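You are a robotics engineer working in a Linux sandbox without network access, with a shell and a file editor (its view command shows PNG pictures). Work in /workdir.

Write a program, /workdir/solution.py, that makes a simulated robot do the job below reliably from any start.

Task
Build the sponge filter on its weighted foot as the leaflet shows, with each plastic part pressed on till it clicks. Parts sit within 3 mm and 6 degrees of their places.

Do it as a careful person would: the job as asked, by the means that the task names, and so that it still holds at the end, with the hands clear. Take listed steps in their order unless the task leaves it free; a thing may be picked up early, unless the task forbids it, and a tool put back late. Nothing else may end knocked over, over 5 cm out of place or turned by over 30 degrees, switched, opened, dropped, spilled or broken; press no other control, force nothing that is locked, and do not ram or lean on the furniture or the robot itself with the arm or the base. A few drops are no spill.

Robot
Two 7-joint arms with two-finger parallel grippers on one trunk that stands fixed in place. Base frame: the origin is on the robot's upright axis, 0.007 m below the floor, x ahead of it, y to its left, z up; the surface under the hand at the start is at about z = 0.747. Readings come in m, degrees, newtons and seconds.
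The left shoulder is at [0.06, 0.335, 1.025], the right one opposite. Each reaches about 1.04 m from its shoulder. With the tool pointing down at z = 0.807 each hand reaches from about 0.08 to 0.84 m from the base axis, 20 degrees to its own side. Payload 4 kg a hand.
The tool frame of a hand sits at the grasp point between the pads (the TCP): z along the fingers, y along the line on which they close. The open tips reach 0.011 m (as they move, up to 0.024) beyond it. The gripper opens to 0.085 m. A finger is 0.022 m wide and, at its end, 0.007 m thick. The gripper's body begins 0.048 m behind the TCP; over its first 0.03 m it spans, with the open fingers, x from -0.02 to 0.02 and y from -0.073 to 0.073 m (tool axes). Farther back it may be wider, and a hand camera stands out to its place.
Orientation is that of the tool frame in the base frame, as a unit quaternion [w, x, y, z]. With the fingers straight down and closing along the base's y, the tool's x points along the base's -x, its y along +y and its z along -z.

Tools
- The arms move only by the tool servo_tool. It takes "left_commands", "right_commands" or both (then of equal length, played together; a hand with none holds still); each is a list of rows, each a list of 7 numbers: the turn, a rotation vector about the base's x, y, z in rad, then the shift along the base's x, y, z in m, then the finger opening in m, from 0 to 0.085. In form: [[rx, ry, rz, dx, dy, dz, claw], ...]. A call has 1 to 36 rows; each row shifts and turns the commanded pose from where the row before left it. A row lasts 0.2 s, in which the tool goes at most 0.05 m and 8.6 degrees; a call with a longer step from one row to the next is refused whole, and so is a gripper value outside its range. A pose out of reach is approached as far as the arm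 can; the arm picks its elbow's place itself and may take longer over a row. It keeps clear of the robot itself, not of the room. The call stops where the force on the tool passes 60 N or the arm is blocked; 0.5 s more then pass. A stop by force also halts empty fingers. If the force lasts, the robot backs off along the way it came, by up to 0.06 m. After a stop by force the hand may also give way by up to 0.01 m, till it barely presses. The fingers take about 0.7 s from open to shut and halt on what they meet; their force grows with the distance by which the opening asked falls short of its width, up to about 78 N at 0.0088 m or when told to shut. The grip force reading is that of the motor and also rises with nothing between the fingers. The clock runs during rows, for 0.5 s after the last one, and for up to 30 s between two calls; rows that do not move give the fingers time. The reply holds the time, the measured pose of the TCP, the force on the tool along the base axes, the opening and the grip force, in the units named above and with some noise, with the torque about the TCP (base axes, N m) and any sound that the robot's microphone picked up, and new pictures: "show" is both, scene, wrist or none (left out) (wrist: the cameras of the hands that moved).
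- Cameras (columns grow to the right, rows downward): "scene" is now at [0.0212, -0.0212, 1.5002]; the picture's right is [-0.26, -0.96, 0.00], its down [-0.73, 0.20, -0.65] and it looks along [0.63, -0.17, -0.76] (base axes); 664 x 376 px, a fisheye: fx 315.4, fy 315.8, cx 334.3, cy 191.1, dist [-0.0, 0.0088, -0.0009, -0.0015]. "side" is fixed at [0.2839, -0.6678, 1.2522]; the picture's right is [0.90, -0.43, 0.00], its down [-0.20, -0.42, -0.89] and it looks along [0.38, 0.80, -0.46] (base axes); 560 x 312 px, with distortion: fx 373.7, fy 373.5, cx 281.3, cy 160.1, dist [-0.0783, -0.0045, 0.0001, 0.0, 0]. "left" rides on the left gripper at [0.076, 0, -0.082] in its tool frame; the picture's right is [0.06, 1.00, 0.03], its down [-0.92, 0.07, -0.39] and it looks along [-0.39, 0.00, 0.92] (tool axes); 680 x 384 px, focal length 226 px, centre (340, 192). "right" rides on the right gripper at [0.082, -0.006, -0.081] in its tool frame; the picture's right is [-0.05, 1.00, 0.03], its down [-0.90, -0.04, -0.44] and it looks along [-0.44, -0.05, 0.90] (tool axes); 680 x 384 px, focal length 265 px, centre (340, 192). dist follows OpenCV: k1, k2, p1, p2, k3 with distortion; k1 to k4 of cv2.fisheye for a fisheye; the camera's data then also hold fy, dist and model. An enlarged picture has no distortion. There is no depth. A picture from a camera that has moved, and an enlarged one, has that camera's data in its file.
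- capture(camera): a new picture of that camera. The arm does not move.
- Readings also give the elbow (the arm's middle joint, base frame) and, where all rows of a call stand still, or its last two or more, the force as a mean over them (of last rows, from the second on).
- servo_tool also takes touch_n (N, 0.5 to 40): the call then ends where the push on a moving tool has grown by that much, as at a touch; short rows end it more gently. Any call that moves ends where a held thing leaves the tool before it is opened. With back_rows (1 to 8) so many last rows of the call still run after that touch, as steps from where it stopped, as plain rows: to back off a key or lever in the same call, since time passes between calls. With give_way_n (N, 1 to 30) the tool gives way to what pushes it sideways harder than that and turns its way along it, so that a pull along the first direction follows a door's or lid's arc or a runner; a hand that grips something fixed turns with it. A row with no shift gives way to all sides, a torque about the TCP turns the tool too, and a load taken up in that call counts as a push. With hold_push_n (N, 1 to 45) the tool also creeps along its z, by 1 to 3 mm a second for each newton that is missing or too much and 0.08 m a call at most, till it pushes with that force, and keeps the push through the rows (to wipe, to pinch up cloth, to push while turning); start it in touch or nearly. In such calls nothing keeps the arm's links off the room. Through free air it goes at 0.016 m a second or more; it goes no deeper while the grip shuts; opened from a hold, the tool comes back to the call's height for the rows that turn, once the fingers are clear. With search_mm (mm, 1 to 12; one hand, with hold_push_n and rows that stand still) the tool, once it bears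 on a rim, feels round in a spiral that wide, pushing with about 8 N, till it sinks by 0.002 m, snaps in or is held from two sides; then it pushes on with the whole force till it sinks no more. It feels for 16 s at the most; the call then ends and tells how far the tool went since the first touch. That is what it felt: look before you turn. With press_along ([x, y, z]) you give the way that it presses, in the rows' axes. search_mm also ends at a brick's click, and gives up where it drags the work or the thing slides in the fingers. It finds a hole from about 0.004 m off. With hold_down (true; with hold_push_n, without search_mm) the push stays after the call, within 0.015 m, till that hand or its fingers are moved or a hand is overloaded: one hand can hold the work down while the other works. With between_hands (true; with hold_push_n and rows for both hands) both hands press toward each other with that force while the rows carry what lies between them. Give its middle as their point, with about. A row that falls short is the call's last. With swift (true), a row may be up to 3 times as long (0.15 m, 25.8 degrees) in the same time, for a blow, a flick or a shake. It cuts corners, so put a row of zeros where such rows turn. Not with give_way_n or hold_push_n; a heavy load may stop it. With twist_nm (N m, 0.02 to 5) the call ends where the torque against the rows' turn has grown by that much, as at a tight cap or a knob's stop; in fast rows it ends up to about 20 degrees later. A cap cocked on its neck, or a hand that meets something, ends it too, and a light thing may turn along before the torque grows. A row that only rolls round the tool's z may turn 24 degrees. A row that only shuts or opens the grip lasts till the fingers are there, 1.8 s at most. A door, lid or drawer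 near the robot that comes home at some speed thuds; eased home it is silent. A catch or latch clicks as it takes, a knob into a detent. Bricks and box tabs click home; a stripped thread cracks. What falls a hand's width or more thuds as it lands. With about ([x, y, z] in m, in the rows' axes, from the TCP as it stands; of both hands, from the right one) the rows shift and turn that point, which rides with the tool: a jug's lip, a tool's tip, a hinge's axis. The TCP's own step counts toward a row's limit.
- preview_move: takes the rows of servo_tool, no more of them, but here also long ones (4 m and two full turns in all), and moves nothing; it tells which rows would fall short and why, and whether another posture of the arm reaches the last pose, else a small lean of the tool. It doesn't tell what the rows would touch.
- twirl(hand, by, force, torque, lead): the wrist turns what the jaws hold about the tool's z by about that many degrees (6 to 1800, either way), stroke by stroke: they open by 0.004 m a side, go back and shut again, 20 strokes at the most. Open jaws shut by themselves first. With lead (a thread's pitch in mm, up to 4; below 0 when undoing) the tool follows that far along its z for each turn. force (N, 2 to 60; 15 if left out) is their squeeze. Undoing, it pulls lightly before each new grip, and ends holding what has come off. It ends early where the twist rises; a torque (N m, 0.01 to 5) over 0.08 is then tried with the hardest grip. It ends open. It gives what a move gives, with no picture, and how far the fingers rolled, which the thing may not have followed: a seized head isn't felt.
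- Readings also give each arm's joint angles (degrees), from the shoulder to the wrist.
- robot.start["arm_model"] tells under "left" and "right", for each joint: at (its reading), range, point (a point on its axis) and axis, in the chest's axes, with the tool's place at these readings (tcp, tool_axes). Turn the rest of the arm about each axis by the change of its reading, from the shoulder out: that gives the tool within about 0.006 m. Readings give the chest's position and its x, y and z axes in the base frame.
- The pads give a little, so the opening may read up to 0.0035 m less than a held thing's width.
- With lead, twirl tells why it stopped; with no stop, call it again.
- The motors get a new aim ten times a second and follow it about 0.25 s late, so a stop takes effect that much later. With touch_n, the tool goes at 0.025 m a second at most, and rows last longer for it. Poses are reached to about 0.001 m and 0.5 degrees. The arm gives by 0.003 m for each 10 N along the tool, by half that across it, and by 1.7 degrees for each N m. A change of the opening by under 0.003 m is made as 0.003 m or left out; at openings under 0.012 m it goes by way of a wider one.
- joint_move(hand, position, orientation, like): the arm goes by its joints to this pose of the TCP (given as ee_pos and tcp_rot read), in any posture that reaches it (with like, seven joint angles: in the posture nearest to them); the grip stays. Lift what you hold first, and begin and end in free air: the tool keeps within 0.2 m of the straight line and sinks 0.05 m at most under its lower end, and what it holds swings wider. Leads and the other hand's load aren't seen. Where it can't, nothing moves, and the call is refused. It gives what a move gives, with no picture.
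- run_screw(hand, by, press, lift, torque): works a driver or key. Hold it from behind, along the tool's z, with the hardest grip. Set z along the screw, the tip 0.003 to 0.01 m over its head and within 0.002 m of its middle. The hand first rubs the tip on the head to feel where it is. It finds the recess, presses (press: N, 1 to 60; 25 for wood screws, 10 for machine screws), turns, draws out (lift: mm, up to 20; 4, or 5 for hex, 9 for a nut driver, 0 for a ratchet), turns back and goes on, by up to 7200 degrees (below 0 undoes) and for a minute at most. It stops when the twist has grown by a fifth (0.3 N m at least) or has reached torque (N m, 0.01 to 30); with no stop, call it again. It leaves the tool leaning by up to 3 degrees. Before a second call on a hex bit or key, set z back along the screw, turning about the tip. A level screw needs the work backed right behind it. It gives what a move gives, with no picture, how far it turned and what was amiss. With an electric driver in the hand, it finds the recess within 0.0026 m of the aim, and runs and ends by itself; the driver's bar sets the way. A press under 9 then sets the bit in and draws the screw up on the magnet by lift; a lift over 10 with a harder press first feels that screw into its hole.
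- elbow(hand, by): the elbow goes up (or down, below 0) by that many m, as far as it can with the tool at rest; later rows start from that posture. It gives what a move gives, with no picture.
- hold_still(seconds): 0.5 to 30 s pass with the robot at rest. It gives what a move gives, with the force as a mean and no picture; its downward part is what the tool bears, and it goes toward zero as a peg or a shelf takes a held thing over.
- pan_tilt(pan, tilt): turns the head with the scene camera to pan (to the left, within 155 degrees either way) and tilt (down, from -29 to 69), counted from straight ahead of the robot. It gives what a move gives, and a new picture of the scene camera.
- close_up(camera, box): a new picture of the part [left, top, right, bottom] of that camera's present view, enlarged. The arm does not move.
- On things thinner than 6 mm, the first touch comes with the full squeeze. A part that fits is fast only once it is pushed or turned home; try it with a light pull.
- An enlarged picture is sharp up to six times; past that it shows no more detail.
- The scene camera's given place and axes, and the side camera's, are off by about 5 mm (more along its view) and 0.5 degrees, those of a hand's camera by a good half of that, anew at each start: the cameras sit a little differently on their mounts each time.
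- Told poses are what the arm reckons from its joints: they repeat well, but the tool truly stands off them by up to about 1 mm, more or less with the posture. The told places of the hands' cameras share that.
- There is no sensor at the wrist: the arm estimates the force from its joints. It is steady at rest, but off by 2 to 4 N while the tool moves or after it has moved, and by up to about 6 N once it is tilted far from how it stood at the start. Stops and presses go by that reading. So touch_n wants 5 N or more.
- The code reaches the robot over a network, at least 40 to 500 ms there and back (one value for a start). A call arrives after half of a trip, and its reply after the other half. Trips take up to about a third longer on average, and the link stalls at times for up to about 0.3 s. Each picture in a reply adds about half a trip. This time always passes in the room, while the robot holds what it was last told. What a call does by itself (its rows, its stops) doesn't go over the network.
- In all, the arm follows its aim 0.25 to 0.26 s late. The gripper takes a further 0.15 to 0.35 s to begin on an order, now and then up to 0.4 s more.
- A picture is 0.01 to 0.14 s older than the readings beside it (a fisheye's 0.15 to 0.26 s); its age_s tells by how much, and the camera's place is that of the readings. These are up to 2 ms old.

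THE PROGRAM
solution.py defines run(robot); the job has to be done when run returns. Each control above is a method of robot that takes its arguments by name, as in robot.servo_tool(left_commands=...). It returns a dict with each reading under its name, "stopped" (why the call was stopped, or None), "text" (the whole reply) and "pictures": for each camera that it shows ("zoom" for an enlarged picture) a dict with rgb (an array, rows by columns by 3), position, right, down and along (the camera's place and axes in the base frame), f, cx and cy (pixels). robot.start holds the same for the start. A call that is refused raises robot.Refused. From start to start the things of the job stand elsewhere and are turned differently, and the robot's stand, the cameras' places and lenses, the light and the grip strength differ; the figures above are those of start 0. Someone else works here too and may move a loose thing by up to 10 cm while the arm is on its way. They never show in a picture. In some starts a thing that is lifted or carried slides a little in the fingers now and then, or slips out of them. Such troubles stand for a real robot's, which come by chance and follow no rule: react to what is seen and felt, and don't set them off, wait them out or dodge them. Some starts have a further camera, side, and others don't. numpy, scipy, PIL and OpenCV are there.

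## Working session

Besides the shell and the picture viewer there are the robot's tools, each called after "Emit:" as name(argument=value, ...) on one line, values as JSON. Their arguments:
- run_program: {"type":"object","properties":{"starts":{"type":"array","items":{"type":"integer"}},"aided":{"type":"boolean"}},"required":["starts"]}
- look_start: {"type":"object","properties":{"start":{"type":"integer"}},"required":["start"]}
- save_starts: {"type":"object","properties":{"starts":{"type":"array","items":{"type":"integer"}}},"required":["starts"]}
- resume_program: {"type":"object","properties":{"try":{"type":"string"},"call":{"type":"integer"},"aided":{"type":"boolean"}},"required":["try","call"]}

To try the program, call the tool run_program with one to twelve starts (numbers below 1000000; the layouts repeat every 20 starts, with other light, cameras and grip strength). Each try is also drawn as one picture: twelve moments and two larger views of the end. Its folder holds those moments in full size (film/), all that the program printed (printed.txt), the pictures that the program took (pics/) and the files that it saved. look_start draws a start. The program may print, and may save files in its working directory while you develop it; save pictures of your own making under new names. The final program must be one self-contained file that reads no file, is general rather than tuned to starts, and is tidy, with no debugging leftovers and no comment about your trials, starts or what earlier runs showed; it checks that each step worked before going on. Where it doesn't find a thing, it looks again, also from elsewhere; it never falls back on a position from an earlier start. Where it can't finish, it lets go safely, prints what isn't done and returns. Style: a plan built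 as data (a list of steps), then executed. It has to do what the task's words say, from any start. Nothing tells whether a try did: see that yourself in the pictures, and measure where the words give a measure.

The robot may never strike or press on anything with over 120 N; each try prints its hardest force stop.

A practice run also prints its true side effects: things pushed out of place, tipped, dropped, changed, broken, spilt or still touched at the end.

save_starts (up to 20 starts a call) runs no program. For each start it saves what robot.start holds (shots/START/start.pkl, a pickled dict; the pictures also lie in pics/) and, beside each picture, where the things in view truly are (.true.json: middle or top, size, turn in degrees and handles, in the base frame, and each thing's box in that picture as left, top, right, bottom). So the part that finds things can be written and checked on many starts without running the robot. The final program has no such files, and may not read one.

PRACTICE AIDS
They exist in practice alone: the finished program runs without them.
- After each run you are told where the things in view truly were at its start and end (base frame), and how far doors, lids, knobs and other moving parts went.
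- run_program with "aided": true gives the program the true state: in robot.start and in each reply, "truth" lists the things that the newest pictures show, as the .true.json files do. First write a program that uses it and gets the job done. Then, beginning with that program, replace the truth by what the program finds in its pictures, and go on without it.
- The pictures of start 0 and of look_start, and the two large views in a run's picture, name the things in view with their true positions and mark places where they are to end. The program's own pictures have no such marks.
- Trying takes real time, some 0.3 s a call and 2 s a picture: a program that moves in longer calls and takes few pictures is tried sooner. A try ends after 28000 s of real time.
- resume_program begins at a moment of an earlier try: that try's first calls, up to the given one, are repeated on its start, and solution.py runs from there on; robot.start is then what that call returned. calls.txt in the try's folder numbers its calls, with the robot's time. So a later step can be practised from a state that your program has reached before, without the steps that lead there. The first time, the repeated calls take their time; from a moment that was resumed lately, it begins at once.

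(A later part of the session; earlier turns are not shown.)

Emit:
run_program(starts=[22,25,29,32,34,35,36,37,38,39,40,50], aided=true)

```text
start 22: the program ran to its end; ended at 1600 s after 1070 calls; force stops 0; side effects: none; picture: runs/034_start22/film.png
truly, at the start (base frame, m): weighted filter foot middle [0.682, 0.106, 0.748], turned -105.0 degrees; ceramic ring middle [0.718, 0.389, 0.753], turned -169.0 degrees; coarse sponge middle [0.587, 0.288, 0.761], turned -103.0 degrees; fine sponge middle [0.735, 0.295, 0.757], turned 86.0 degrees; air stone middle [0.574, -0.112, 0.758], turned -45.0 degrees; slotted core middle [0.729, -0.07, 0.793], turned 116.0 degrees; sponge cap middle [0.673, -0.118, 0.764], turned -39.0 degrees; lift tube middle [0.77, 0.011, 0.752], turned -89.0 degrees; outlet spout middle [0.601, 0.021, 0.755], turned -90.0 degrees; air inlet middle [0.6, -0.069, 0.751], turned -157.0 degrees; sponge board middle [0.638, 0.361, 0.738], turned -96.0 degrees; tube board middle [0.672, -0.047, 0.742], turned -93.0 degrees
truly, at the end (base frame, m): weighted filter foot middle [0.68, 0.106, 0.748], turned -106.0 degrees; ceramic ring middle [0.68, 0.107, 0.76], turned 180.0 degrees; coarse sponge middle [0.68, 0.106, 0.788], turned -118.0 degrees; fine sponge middle [0.68, 0.106, 0.82], turned -24.0 degrees; air stone middle [0.679, 0.107, 0.847], turned -58.0 degrees; slotted core middle [0.68, 0.106, 0.8], turned 118.0 degrees; sponge cap middle [0.68, 0.106, 0.856], turned -37.0 degrees; lift tube middle [0.68, 0.106, 0.895], turned 116.0 degrees; outlet spout middle [0.675, 0.111, 0.933], turned 136.0 degrees; air inlet middle [0.68, 0.106, 0.958], turned -142.0 degrees; sponge board middle [0.638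, 0.361, 0.738], turned -96.0 degrees
truly, parts that move: window handle turns from 0 (shut) to 90 (open) degrees: 0 at the start, 0 to 0 on the way, 0 at the end
Setback: the filter is not where it was.
The slotted core is home.
Setback: the ceramic ring is not in the fingers.
Setback: the ceramic ring is not in the fingers.
The ceramic ring is home.
The coarse sponge is home.
Setback: the fine sponge is not on the filter.
The fine sponge is home.
The air stone is home.
The sponge cap is home.
The lift tube is home.
The outlet spout is home.
The air inlet is home.
The sponge filter is built.

start 25: the program ran to its end; ended at 1934 s after 1048 calls; force stops 0; side effects: none; picture: runs/034_start25/film.png
truly, at the start (base frame, m): weighted filter foot middle [0.676, -0.086, 0.747], turned 21.0 degrees; ceramic ring middle [0.628, 0.18, 0.752], turned 38.0 degrees; coarse sponge middle [0.857, 0.219, 0.76], turned -74.0 degrees; fine sponge middle [0.724, 0.161, 0.756], turned 2.0 degrees; air stone middle [0.736, -0.353, 0.748], turned -155.0 degrees; slotted core middle [0.744, -0.265, 0.792], turned 29.0 degrees; sponge cap middle [0.606, -0.311, 0.763], turned 54.0 degrees; lift tube middle [0.753, -0.179, 0.752], turned -174.0 degrees; outlet spout middle [0.675, -0.265, 0.754], turned 121.0 degrees; air inlet middle [0.577, -0.151, 0.741], turned -109.0 degrees; sponge board middle [0.75, 0.194, 0.737], turned -116.0 degrees; teal t-shirt middle [0.687, -0.538, 0.768], its own corners (two of the hem, then the upper outer ends) [[0.7, -0.602, 0.734], [0.663, -0.543, 0.734], [0.719, -0.437, 0.734], [0.731, -0.522, 0.734]], the middle of its top edge [0.712, -0.527, 0.809], 17% lying open; tube board middle [0.659, -0.247, 0.741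], turned -85.0 degrees
truly, at the end (base frame, m): weighted filter foot middle [0.676, -0.085, 0.747], turned 19.0 degrees; ceramic ring middle [0.675, -0.086, 0.759], turned 34.0 degrees; coarse sponge middle [0.676, -0.085, 0.787], turned -93.0 degrees; fine sponge middle [0.676, -0.085, 0.819], turned -36.0 degrees; air stone middle [0.676, -0.085, 0.846], turned -106.0 degrees; slotted core middle [0.676, -0.085, 0.799], turned 58.0 degrees; sponge cap middle [0.676, -0.085, 0.855], turned 58.0 degrees; lift tube middle [0.676, -0.085, 0.894], turned -113.0 degrees; outlet spout middle [0.678, -0.079, 0.932], turned 70.0 degrees; air inlet middle [0.676, -0.085, 0.957], turned 130.0 degrees; teal t-shirt middle [0.687, -0.538, 0.768], its own corners (two of the hem, then the upper outer ends) [[0.7, -0.602, 0.734], [0.663, -0.543, 0.734], [0.719, -0.437, 0.734], [0.731, -0.522, 0.734]], the middle of its top edge [0.712, -0.527, 0.809], 17% lying open
truly, parts that move: window handle turns from 0 (shut) to 90 (open) degrees: 0 at the start, 0 to 0 on the way, 0 at the end
The slotted core is home.
The ceramic ring is home.
The coarse sponge is home.
The fine sponge is home.
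The air stone is home.
The sponge cap is home.
The lift tube is home.
Setback: something is in the way to the outlet spout.
Setback: the outlet spout is not in the fingers.
The outlet spout does not click; the part under it is turned over.
The lift tube is home.
The outlet spout is home.
The air inlet is home.
The sponge filter is built.

start 29: the program ran to its end; ended at 1447 s after 1031 calls; force stops 0; side effects: none; picture: runs/034_start29/film.png
truly, at the start (base frame, m): weighted filter foot middle [0.612, 0.08, 0.756], turned 140.0 degrees; ceramic ring middle [0.759, 0.331, 0.761], turned 63.0 degrees; coarse sponge middle [0.724, 0.252, 0.769], turned 119.0 degrees; fine sponge middle [0.64, 0.359, 0.765], turned 30.0 degrees; air stone middle [0.715, -0.141, 0.766], turned 26.0 degrees; slotted core middle [0.684, -0.185, 0.801], turned 162.0 degrees; sponge cap middle [0.677, -0.056, 0.772], turned 115.0 degrees; lift tube middle [0.756, -0.115, 0.752], turned 39.0 degrees; outlet spout middle [0.541, -0.138, 0.763], turned -11.0 degrees; air inlet middle [0.538, -0.23, 0.759], turned -78.0 degrees; sponge board middle [0.652, 0.305, 0.746], turned -121.0 degrees; tube board middle [0.624, -0.144, 0.75], turned -78.0 degrees
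truly, at the end (base frame, m): weighted filter foot middle [0.612, 0.08, 0.756], turned 139.0 degrees; ceramic ring middle [0.611, 0.08, 0.768], turned 87.0 degrees; coarse sponge middle [0.612, 0.08, 0.796], turned 130.0 degrees; fine sponge middle [0.612, 0.08, 0.828], turned 55.0 degrees; air stone middle [0.613, 0.079, 0.855], turned 38.0 degrees; slotted core middle [0.612, 0.08, 0.808], turned 156.0 degrees; sponge cap middle [0.612, 0.08, 0.864], turned 135.0 degrees; lift tube middle [0.612, 0.08, 0.903], turned 40.0 degrees; outlet spout middle [0.618, 0.084, 0.941], turned 30.0 degrees; air inlet middle [0.612, 0.08, 0.966], turned -142.0 degrees; sponge board middle [0.652, 0.305, 0.746], turned -121.0 degrees
truly, parts that move: window handle turns from 0 (shut) to 90 (open) degrees: 0 at the start, 0 to 0 on the way, 0 at the end
The slotted core is home.
The ceramic ring is home.
The coarse sponge is home.
The fine sponge is home.
The air stone is home.
The sponge cap is home.
The lift tube is home.
The outlet spout does not click; the part under it is turned over.
The lift tube is home.
The outlet spout is home.
The air inlet is home.
The sponge filter is built.

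start 32: the program ran to its end; ended at 1397 s after 874 calls; force stops 0; side effects: none; picture: runs/034_start32/film.png
truly, at the start (base frame, m): weighted filter foot middle [0.703, -0.028, 0.76], turned 144.0 degrees; ceramic ring middle [0.592, 0.147, 0.765], turned -155.0 degrees; coarse sponge middle [0.7, 0.07, 0.773], turned -71.0 degrees; fine sponge middle [0.589, 0.048, 0.769], turned -102.0 degrees; air stone middle [0.699, -0.312, 0.77], turned -76.0 degrees; slotted core middle [0.701, -0.376, 0.805], turned -60.0 degrees; sponge cap middle [0.566, -0.307, 0.776], turned 76.0 degrees; lift tube middle [0.623, -0.366, 0.766], turned -149.0 degrees; outlet spout middle [0.497, -0.254, 0.758], turned -68.0 degrees; air inlet middle [0.772, -0.281, 0.754], turned 98.0 degrees; sponge board middle [0.665, 0.117, 0.751], turned -76.0 degrees; tube board middle [0.651, -0.319, 0.755], turned -93.0 degrees; orange towel middle [0.767, 0.385, 0.767], its own corners [[0.674, 0.396, 0.747], [0.714, 0.305, 0.747], [0.781, 0.265, 0.749], [0.86, 0.458, 0.747]], 23% lying open
truly, at the end (base frame, m): weighted filter foot middle [0.704, -0.027, 0.76], turned 144.0 degrees; ceramic ring middle [0.704, -0.027, 0.772], turned -84.0 degrees; coarse sponge middle [0.704, -0.026, 0.8], turned 96.0 degrees; fine sponge middle [0.704, -0.027, 0.832], turned -112.0 degrees; air stone middle [0.704, -0.027, 0.86], turned -69.0 degrees; slotted core middle [0.704, -0.027, 0.813], turned -56.0 degrees; sponge cap middle [0.704, -0.027, 0.869], turned 75.0 degrees; lift tube middle [0.704, -0.027, 0.908], turned -145.0 degrees; outlet spout middle [0.71, -0.03, 0.946], turned -29.0 degrees; air inlet middle [0.704, -0.027, 0.971], turned -140.0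 degrees; tube board middle [0.651, -0.319, 0.755], turned -93.0 degrees
The slotted core is home.
The ceramic ring is home.
Setback: the coarse sponge is not on the filter.
The coarse sponge is home.
The fine sponge is home.
The air stone is home.
The sponge cap is home.
The lift tube is home.
The outlet spout is home.
The air inlet is home.
The sponge filter is built.

start 34: the program ran to its end; ended at 1773 s after 1254 calls; force stops 0; side effects: none; picture: runs/034_start34/film.png
truly, at the start (base frame, m): weighted filter foot middle [0.587, -0.052, 0.751], turned 48.0 degrees; ceramic ring middle [0.699, 0.182, 0.756], turned 14.0 degrees; coarse sponge middle [0.758, 0.074, 0.76], turned -180.0 degrees; fine sponge middle [0.578, 0.188, 0.76], turned 150.0 degrees; air stone middle [0.677, -0.219, 0.761], turned -10.0 degrees; slotted core middle [0.693, -0.312, 0.796], turned 140.0 degrees; sponge cap middle [0.542, -0.173, 0.758], turned 171.0 degrees; lift tube middle [0.556, -0.294, 0.756], turned -17.0 degrees; outlet spout middle [0.615, -0.348, 0.758], turned 136.0 degrees; air inlet middle [0.659, -0.202, 0.754], turned 150.0 degrees; teal t-shirt middle [0.679, -0.547, 0.772], its own corners (two of the hem, then the upper outer ends) [[0.7, -0.609, 0.738], [0.656, -0.555, 0.738], [0.696, -0.442, 0.738], [0.72, -0.525, 0.738]], the middle of its top edge [0.702, -0.533, 0.813], 17% lying open; tube board middle [0.615, -0.291, 0.745], turned -75.0 degrees; sponge board middle [0.642, 0.136, 0.741], turned -98.0 degrees
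truly, at the end (base frame, m): weighted filter foot middle [0.586, -0.053, 0.751], turned 49.0 degrees; ceramic ring middle [0.586, -0.053, 0.763], turned 37.0 degrees; coarse sponge middle [0.585, -0.053, 0.791], turned 117.0 degrees; fine sponge middle [0.585, -0.052, 0.823], turned 101.0 degrees; air stone middle [0.587, -0.053, 0.85], turned 7.0 degrees; slotted core middle [0.586, -0.053, 0.803], turned 137.0 degrees; sponge cap middle [0.586, -0.053, 0.859], turned 174.0 degrees; lift tube middle [0.586, -0.053, 0.898], turned -157.0 degrees; outlet spout middle [0.589, -0.047, 0.936], turned 60.0 degrees; air inlet middle [0.586, -0.053, 0.961], turned -133.0 degrees; tube board middle [0.615, -0.291, 0.745], turned -75.0 degrees; teal t-shirt middle [0.679, -0.547, 0.772], its own corners (two of the hem, then the upper outer ends) [[0.7, -0.609, 0.738], [0.656, -0.555, 0.738], [0.696, -0.442, 0.738], [0.72, -0.525, 0.738]], the middle of its top edge [0.702, -0.533, 0.813], 17% lying open
The slotted core is home.
The ceramic ring is home.
The coarse sponge is home.
Setback: the fine sponge is not on the filter.
Setback: the left arm does not go that way.
Setback: the left arm does not go that way.
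Setback: the left arm does not go that way.
The fine sponge is home.
The air stone is home.
The sponge cap is home.
The lift tube is home.
The outlet spout does not click; the part under it is turned over.
The lift tube is home.
The outlet spout is home.
The air inlet is home.
The sponge filter is built.

start 35: the program ran to its end; ended at 1568 s after 1039 calls; force stops 0; side effects: none; picture: runs/034_start35/film.png
truly, at the start (base frame, m): weighted filter foot middle [0.697, -0.024, 0.746], turned -4.0 degrees; ceramic ring middle [0.616, 0.198, 0.751], turned -153.0 degrees; coarse sponge middle [0.768, 0.216, 0.759], turned 166.0 degrees; fine sponge middle [0.686, 0.282, 0.755], turned -114.0 degrees; air stone middle [0.708, -0.335, 0.756], turned 39.0 degrees; slotted core middle [0.728, -0.275, 0.791], turned -132.0 degrees; sponge cap middle [0.582, -0.179, 0.762], turned -114.0 degrees; lift tube middle [0.655, -0.171, 0.751], turned 85.0 degrees; outlet spout middle [0.558, -0.309, 0.753], turned 109.0 degrees; air inlet middle [0.631, -0.202, 0.749], turned -26.0 degrees; tube board middle [0.664, -0.251, 0.741], turned -99.0 degrees; sponge board middle [0.717, 0.201, 0.737], turned -103.0 degrees; teal t-shirt middle [0.731, -0.535, 0.767], its own corners (two of the hem, then the upper outer ends) [[0.749, -0.597, 0.734], [0.707, -0.542, 0.733], [0.752, -0.431, 0.734], [0.772, -0.514, 0.733]], the middle of its top edge [0.754, -0.521, 0.809], 17% lying open
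truly, at the end (base frame, m): weighted filter foot middle [0.696, -0.024, 0.746], turned -7.0 degrees; ceramic ring middle [0.697, -0.024, 0.758], turned -161.0 degrees; coarse sponge middle [0.696, -0.023, 0.786], turned 163.0 degrees; fine sponge middle [0.696, -0.024, 0.818], turned -73.0 degrees; air stone middle [0.697, -0.023, 0.845], turned 59.0 degrees; slotted core middle [0.696, -0.024, 0.798], turned -100.0 degrees; sponge cap middle [0.696, -0.024, 0.854], turned -118.0 degrees; lift tube middle [0.696, -0.024, 0.893], turned 26.0 degrees; outlet spout middle [0.699, -0.017, 0.932], turned 70.0 degrees; air inlet middle [0.696, -0.024, 0.957], turned -117.0 degrees
truly, parts that move: window handle turns from 0 (shut) to 90 (open) degrees: 0 at the start, 0 to 0 on the way, 0 at the end
The slotted core is home.
The ceramic ring is home.
The coarse sponge is home.
The fine sponge is home.
The air stone is home.
The sponge cap is home.
The lift tube is home.
The outlet spout does not click; the part under it is turned over.
The lift tube is home.
The outlet spout is home.
The air inlet is home.
The sponge filter is built.

start 36: the program ran to its end; ended at 387 s after 217 calls; force stops 0; side effects: sf core is still touched; picture: runs/034_start36/film.png
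truly, at the start (base frame, m): weighted filter foot middle [0.624, 0.177, 0.744], turned -45.0 degrees; ceramic ring middle [0.59, 0.319, 0.749], turned 142.0 degrees; coarse sponge middle [0.735, 0.276, 0.753], turned 96.0 degrees; fine sponge middle [0.673, 0.451, 0.753], turned 143.0 degrees; air stone middle [0.743, 0.035, 0.754], turned 152.0 degrees; slotted core middle [0.805, -0.035, 0.789], turned -154.0 degrees; sponge cap middle [0.657, -0.003, 0.76], turned -167.0 degrees; lift tube middle [0.676, -0.088, 0.749], turned 65.0 degrees; outlet spout middle [0.616, -0.16, 0.742], turned 92.0 degrees; air inlet middle [0.67, -0.168, 0.747], turned 30.0 degrees; sponge board middle [0.633, 0.369, 0.735], turned -80.0 degrees; tube board middle [0.716, -0.052, 0.739], turned -61.0 degrees; teal t-shirt middle [0.828, -0.343, 0.765], its own corners (two of the hem, then the upper outer ends) [[0.863, -0.398, 0.732], [0.808, -0.356, 0.732], [0.821, -0.237, 0.732], [0.863, -0.312, 0.731]], the middle of its top edge [0.847, -0.324, 0.807], 17% lying open
truly, at the end (base frame, m): weighted filter foot middle [0.624, 0.177, 0.744], turned -44.0 degrees; ceramic ring middle [0.59, 0.319, 0.749], turned 142.0 degrees; coarse sponge middle [0.735, 0.276, 0.753], turned 96.0 degrees; fine sponge middle [0.673, 0.451, 0.753], turned 143.0 degrees; air stone middle [0.743, 0.035, 0.754], turned 152.0 degrees; slotted core middle [0.624, 0.177, 0.798], turned -17.0 degrees; sponge cap middle [0.657, -0.003, 0.76], turned -167.0 degrees; lift tube middle [0.675, -0.09, 0.749], turned -123.0 degrees; outlet spout middle [0.616, -0.16, 0.742], turned 92.0 degrees; air inlet middle [0.669, -0.167, 0.747], turned 118.0 degrees; tube board middle [0.716, -0.052, 0.739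], turned -61.0 degrees; sponge board middle [0.633, 0.369, 0.735], turned -80.0 degrees; sponge filter leaflet middle [0.918, 0.228, 0.863], turned -81.0 degrees
Setback: the slotted core is not in the fingers.
Setback: there is no room to look from.
CRASH

start 37: the program ran to its end; ended at 1851 s after 1048 calls; force stops 0; side effects: none; picture: runs/034_start37/film.png
truly, at the start (base frame, m): weighted filter foot middle [0.617, 0.01, 0.752], turned 172.0 degrees; ceramic ring middle [0.527, 0.202, 0.757], turned 150.0 degrees; coarse sponge middle [0.709, 0.29, 0.765], turned -134.0 degrees; fine sponge middle [0.554, 0.323, 0.761], turned 19.0 degrees; air stone middle [0.581, -0.158, 0.762], turned 41.0 degrees; slotted core middle [0.638, -0.215, 0.797], turned -136.0 degrees; sponge cap middle [0.654, -0.091, 0.768], turned -103.0 degrees; lift tube middle [0.754, -0.237, 0.748], turned -174.0 degrees; outlet spout middle [0.553, -0.277, 0.75], turned 66.0 degrees; air inlet middle [0.521, -0.189, 0.755], turned 116.0 degrees; tube board middle [0.595, -0.169, 0.746], turned -89.0 degrees; sponge board middle [0.613, 0.27, 0.742], turned -96.0 degrees; teal t-shirt middle [0.68, -0.459, 0.773], its own corners (two of the hem, then the upper outer ends) [[0.704, -0.519, 0.739], [0.657, -0.468, 0.739], [0.692, -0.353, 0.739], [0.719, -0.435, 0.739]], the middle of its top edge [0.702, -0.443, 0.815], 17% lying open; sponge filter leaflet middle [0.862, -0.031, 0.871], turned -90.0 degrees
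truly, at the end (base frame, m): weighted filter foot middle [0.618, 0.012, 0.752], turned 170.0 degrees; ceramic ring middle [0.619, 0.011, 0.764], turned 149.0 degrees; coarse sponge middle [0.619, 0.012, 0.792], turned -115.0 degrees; fine sponge middle [0.618, 0.012, 0.824], turned 14.0 degrees; air stone middle [0.619, 0.012, 0.851], turned 61.0 degrees; slotted core middle [0.618, 0.012, 0.804], turned -141.0 degrees; sponge cap middle [0.618, 0.012, 0.86], turned -69.0 degrees; lift tube middle [0.618, 0.012, 0.899], turned 56.0 degrees; outlet spout middle [0.623, 0.017, 0.937], turned 50.0 degrees; air inlet middle [0.618, 0.012, 0.962], turned -142.0 degrees; teal t-shirt middle [0.68, -0.459, 0.773], its own corners (two of the hem, then the upper outer ends) [[0.704, -0.519, 0.739], [0.657, -0.468, 0.739], [0.692, -0.353, 0.739], [0.719, -0.435, 0.739]], the middle of its top edge [0.702, -0.443, 0.815], 17% lying open; sponge board middle [0.613, 0.27, 0.742], turned -96.0 degrees
truly, parts that move: window handle turns from 0 (shut) to 90 (open) degrees: 0 at the start, 0 to 0 on the way, 0 at the end
The slotted core is home.
The ceramic ring is home.
The coarse sponge is home.
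The fine sponge is home.
The air stone is home.
The sponge cap is home.
Setback: the right hand finds no clear way.
Setback: the right hand finds no clear way.
The lift tube is home.
The outlet spout does not click; the part under it is turned over.
The lift tube is home.
The outlet spout is home.
The air inlet is home.
The sponge filter is built.

start 38: the program ran to its end; ended at 1646 s after 1009 calls; force stops 0; side effects: none; picture: runs/034_start38/film.png
truly, at the start (base frame, m): weighted filter foot middle [0.741, -0.113, 0.759], turned -100.0 degrees; ceramic ring middle [0.688, 0.025, 0.764], turned 6.0 degrees; coarse sponge middle [0.712, 0.134, 0.772], turned 104.0 degrees; fine sponge middle [0.82, 0.146, 0.768], turned -148.0 degrees; air stone middle [0.724, -0.259, 0.769], turned 28.0 degrees; slotted core middle [0.765, -0.402, 0.804], turned -3.0 degrees; sponge cap middle [0.7, -0.365, 0.775], turned -179.0 degrees; lift tube middle [0.758, -0.282, 0.764], turned -87.0 degrees; outlet spout middle [0.685, -0.433, 0.757], turned -15.0 degrees; air inlet middle [0.63, -0.354, 0.762], turned 55.0 degrees; tube board middle [0.718, -0.333, 0.754], turned -100.0 degrees
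truly, at the end (base frame, m): weighted filter foot middle [0.738, -0.113, 0.759], turned -98.0 degrees; ceramic ring middle [0.738, -0.114, 0.771], turned 28.0 degrees; coarse sponge middle [0.738, -0.113, 0.799], turned 82.0 degrees; fine sponge middle [0.738, -0.113, 0.831], turned -153.0 degrees; air stone middle [0.738, -0.112, 0.858], turned 11.0 degrees; slotted core middle [0.738, -0.113, 0.811], turned 36.0 degrees; sponge cap middle [0.738, -0.113, 0.867], turned 160.0 degrees; lift tube middle [0.738, -0.113, 0.907], turned -121.0 degrees; outlet spout middle [0.741, -0.106, 0.945], turned 70.0 degrees; air inlet middle [0.739, -0.113, 0.97], turned -115.0 degrees
The slotted core is home.
The ceramic ring is home.
The coarse sponge is home.
The fine sponge is home.
The air stone is home.
The sponge cap is home.
The lift tube is home.
The outlet spout does not click; the part under it is turned over.
The lift tube is home.
The outlet spout is home.
The air inlet is home.
The sponge filter is built.

start 39: the program ran to its end; ended at 369 s after 238 calls; force stops 0; side effects: sf core is still touched; picture: runs/034_start39/film.png
truly, at the start (base frame, m): weighted filter foot middle [0.65, 0.032, 0.756], turned -156.0 degrees; ceramic ring middle [0.561, 0.336, 0.761], turned -13.0 degrees; coarse sponge middle [0.643, 0.213, 0.769], turned 17.0 degrees; fine sponge middle [0.547, 0.236, 0.765], turned -115.0 degrees; air stone middle [0.535, -0.193, 0.757], turned -69.0 degrees; slotted core middle [0.718, -0.141, 0.801], turned 116.0 degrees; sponge cap middle [0.597, -0.062, 0.772], turned 165.0 degrees; lift tube middle [0.722, -0.104, 0.762], turned 95.0 degrees; outlet spout middle [0.617, -0.234, 0.754], turned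 -165.0 degrees; air inlet middle [0.658, -0.174, 0.759], turned -29.0 degrees; tube board middle [0.639, -0.125, 0.751], turned -71.0 degrees; sponge board middle [0.649, 0.265, 0.747], turned -101.0 degrees; teal t-shirt middle [0.713, -0.423, 0.777], its own corners (two of the hem, then the upper outer ends) [[0.736, -0.484, 0.744], [0.691, -0.432, 0.744], [0.729, -0.318, 0.744], [0.754, -0.4, 0.743]], the middle of its top edge [0.736, -0.408, 0.819], 17% lying open
truly, at the end (base frame, m): weighted filter foot middle [0.65, 0.032, 0.756], turned -156.0 degrees; ceramic ring middle [0.561, 0.336, 0.761], turned -13.0 degrees; coarse sponge middle [0.643, 0.213, 0.769], turned 17.0 degrees; fine sponge middle [0.547, 0.236, 0.765], turned -115.0 degrees; air stone middle [0.535, -0.193, 0.757], turned -69.0 degrees; slotted core middle [0.649, 0.033, 0.853], turned 88.0 degrees; sponge cap middle [0.596, -0.062, 0.772], turned 165.0 degrees; lift tube middle [0.721, -0.102, 0.761], turned 104.0 degrees; outlet spout middle [0.617, -0.234, 0.754], turned -165.0 degrees; air inlet middle [0.658, -0.173, 0.76], turned 56.0 degrees; sponge board middle [0.649, 0.265, 0.747], turned -101.0 degrees; tube board middle [0.638, -0.125, 0.751], turned -72.0 degrees; sponge filter leaflet middle [0.922, 0.036, 0.875], turned -89.0 degrees; orange towel middle [0.76, 0.557, 0.763], its own corners [[0.667, 0.569, 0.743], [0.705, 0.478, 0.743], [0.771, 0.436, 0.745], [0.855, 0.627, 0.743]], 23% lying open
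Setback: there is no room to look from.
Setback: there is no room to look from.
Setback: there is no room to look from.
Setback: there is no room to look from.
Setback: there is no room to look from.
CRASH

start 40: the program ran to its end; ended at 1448 s after 894 calls; force stops 1, the hardest at 65 N; side effects: none; picture: runs/034_start40/film.png
truly, at the start (base frame, m): weighted filter foot middle [0.699, 0.025, 0.761], turned 95.0 degrees; ceramic ring middle [0.561, 0.247, 0.766], turned -110.0 degrees; coarse sponge middle [0.662, 0.219, 0.774], turned -134.0 degrees; fine sponge middle [0.729, 0.312, 0.77], turned -41.0 degrees; air stone middle [0.606, -0.201, 0.771], turned 71.0 degrees; slotted core middle [0.719, -0.184, 0.806], turned -46.0 degrees; sponge cap middle [0.671, -0.136, 0.777], turned -17.0 degrees; lift tube middle [0.764, -0.148, 0.766], turned 15.0 degrees; outlet spout middle [0.628, -0.265, 0.761], turned -6.0 degrees; air inlet middle [0.663, -0.075, 0.758], turned 76.0 degrees; sponge board middle [0.662, 0.268, 0.752], turned -83.0 degrees; tube board middle [0.669, -0.159, 0.756], turned -80.0 degrees; teal t-shirt middle [0.767, -0.436, 0.782], its own corners (two of the hem, then the upper outer ends) [[0.795, -0.495, 0.749], [0.745, -0.446, 0.748], [0.774, -0.33, 0.749], [0.806, -0.41, 0.748]], the middle of its top edge [0.788, -0.419, 0.824], 17% lying open; sponge filter leaflet middle [0.916, 0.068, 0.88], turned -86.0 degrees
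truly, at the end (base frame, m): weighted filter foot middle [0.699, 0.025, 0.761], turned 87.0 degrees; ceramic ring middle [0.699, 0.026, 0.773], turned -124.0 degrees; coarse sponge middle [0.699, 0.026, 0.801], turned -154.0 degrees; fine sponge middle [0.699, 0.026, 0.833], turned -73.0 degrees; air stone middle [0.699, 0.026, 0.86], turned 61.0 degrees; slotted core middle [0.699, 0.025, 0.813], turned -20.0 degrees; sponge cap middle [0.699, 0.026, 0.869], turned -1.0 degrees; lift tube middle [0.699, 0.026, 0.908], turned -102.0 degrees; outlet spout middle [0.696, 0.032, 0.947], turned 119.0 degrees; air inlet middle [0.699, 0.026, 0.972], turned -146.0 degrees
The slotted core is home.
The ceramic ring is home.
The coarse sponge is home.
The fine sponge is home.
The air stone is home.
The sponge cap is home.
The lift tube is home.
The outlet spout is home.
The air inlet is home.
The sponge filter is built.

start 50: the program ran to its end; ended at 2275 s after 1253 calls; force stops 0; side effects: none; picture: runs/034_start50/film.png
truly, at the start (base frame, m): weighted filter foot middle [0.694, -0.051, 0.757], turned 26.0 degrees; ceramic ring middle [0.699, 0.08, 0.762], turned 15.0 degrees; coarse sponge middle [0.754, 0.188, 0.761], turned -7.0 degrees; fine sponge middle [0.537, 0.137, 0.766], turned 97.0 degrees; air stone middle [0.683, -0.384, 0.767], turned 91.0 degrees; slotted core middle [0.648, -0.354, 0.802], turned 167.0 degrees; sponge cap middle [0.598, -0.308, 0.773], turned 47.0 degrees; lift tube middle [0.717, -0.211, 0.753], turned -41.0 degrees; outlet spout middle [0.491, -0.338, 0.763], turned 167.0 degrees; air inlet middle [0.529, -0.313, 0.76], turned 65.0 degrees; teal t-shirt middle [0.684, -0.578, 0.778],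 its own corners (two of the hem, then the upper outer ends) [[0.707, -0.638, 0.744], [0.661, -0.586, 0.744], [0.699, -0.472, 0.744], [0.724, -0.555, 0.744]], the middle of its top edge [0.706, -0.563, 0.819], 17% lying open; tube board middle [0.606, -0.307, 0.751], turned -112.0 degrees; sponge board middle [0.616, 0.162, 0.747], turned -95.0 degrees
truly, at the end (base frame, m): weighted filter foot middle [0.692, -0.05, 0.757], turned 25.0 degrees; ceramic ring middle [0.692, -0.051, 0.769], turned 16.0 degrees; coarse sponge middle [0.692, -0.051, 0.797], turned -25.0 degrees; fine sponge middle [0.693, -0.05, 0.829], turned 95.0 degrees; air stone middle [0.693, -0.05, 0.856], turned 135.0 degrees; slotted core middle [0.692, -0.05, 0.809], turned 171.0 degrees; sponge cap middle [0.692, -0.05, 0.865], turned 43.0 degrees; lift tube middle [0.692, -0.05, 0.904], turned -142.0 degrees; outlet spout middle [0.695, -0.044, 0.942], turned 70.0 degrees; air inlet middle [0.531, -0.313, 0.76], turned -13.0 degrees; tube board middle [0.606, -0.307, 0.751], turned -112.0 degrees; orange towel middle [0.727, 0.403, 0.764], its own corners [[0.635, 0.415, 0.744], [0.673, 0.323, 0.744], [0.739, 0.282, 0.746], [0.822, 0.473, 0.744]], 23% lying open; sponge board middle [0.616, 0.162, 0.747], turned -95.0 degrees; teal t-shirt middle [0.684, -0.578, 0.778], its own corners (two of the hem, then the upper outer ends) [[0.707, -0.638, 0.744], [0.661, -0.586, 0.744], [0.699, -0.472, 0.744], [0.724, -0.555, 0.744]], the middle of its top edge [0.706, -0.563, 0.819], 17% lying open
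The slotted core is home.
The ceramic ring is home.
The coarse sponge is home.
The fine sponge is home.
The air stone is home.
The sponge cap is home.
The lift tube is home.
The outlet spout does not click; the part under it is turned over.
The lift tube is home.
The outlet spout is home.
Setback: the air inlet is not to be found.
Setback: there is no room to take the air inlet.
Setback: the air inlet is not to be found.
CRASH
```

```bash
cd /workdir && ls && wc -l dev/src/*.py && cat dev/L && ls runs 2>/dev/null | tail -30
```

```text
dev
pics
runs
shots
solution.py
start0
v
  219 dev/src/10_geometry.py
  269 dev/src/20_vision.py
  123 dev/src/30_things.py
  213 dev/src/40_finding.py
  149 dev/src/50_scene.py
  477 dev/src/60_robot.py
  108 dev/src/70_grasping.py
  199 dev/src/80_surveying.py
  297 dev/src/90_building.py
 2054 total
#!/bin/bash
# usage: L runnumber [grep -v pattern]
for d in /workdir/runs/$1*; do echo "#### $(basename $d)"; grep -vE "${2:- jm | pr | follow True| map | pegs 2}" $d/log.txt | sed -E 's/ +/ /g; s/\[ /[/g; s/ \]/]/g; s/foot\[.*\] 0//' | cut -c1-190; done
024_start9
025_start9
026_start9
027_start9
028_start20
028_start21
028_start23
028_start24
028_start26
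028_start27
028_start28
028_start30
028_start31
028_start33
030_start26
031_start26
032_start26
033_start26
034_start22
034_start25
034_start29
034_start32
034_start34
034_start35
034_start36
034_start37
034_start38
034_start39
034_start40
034_start50
```

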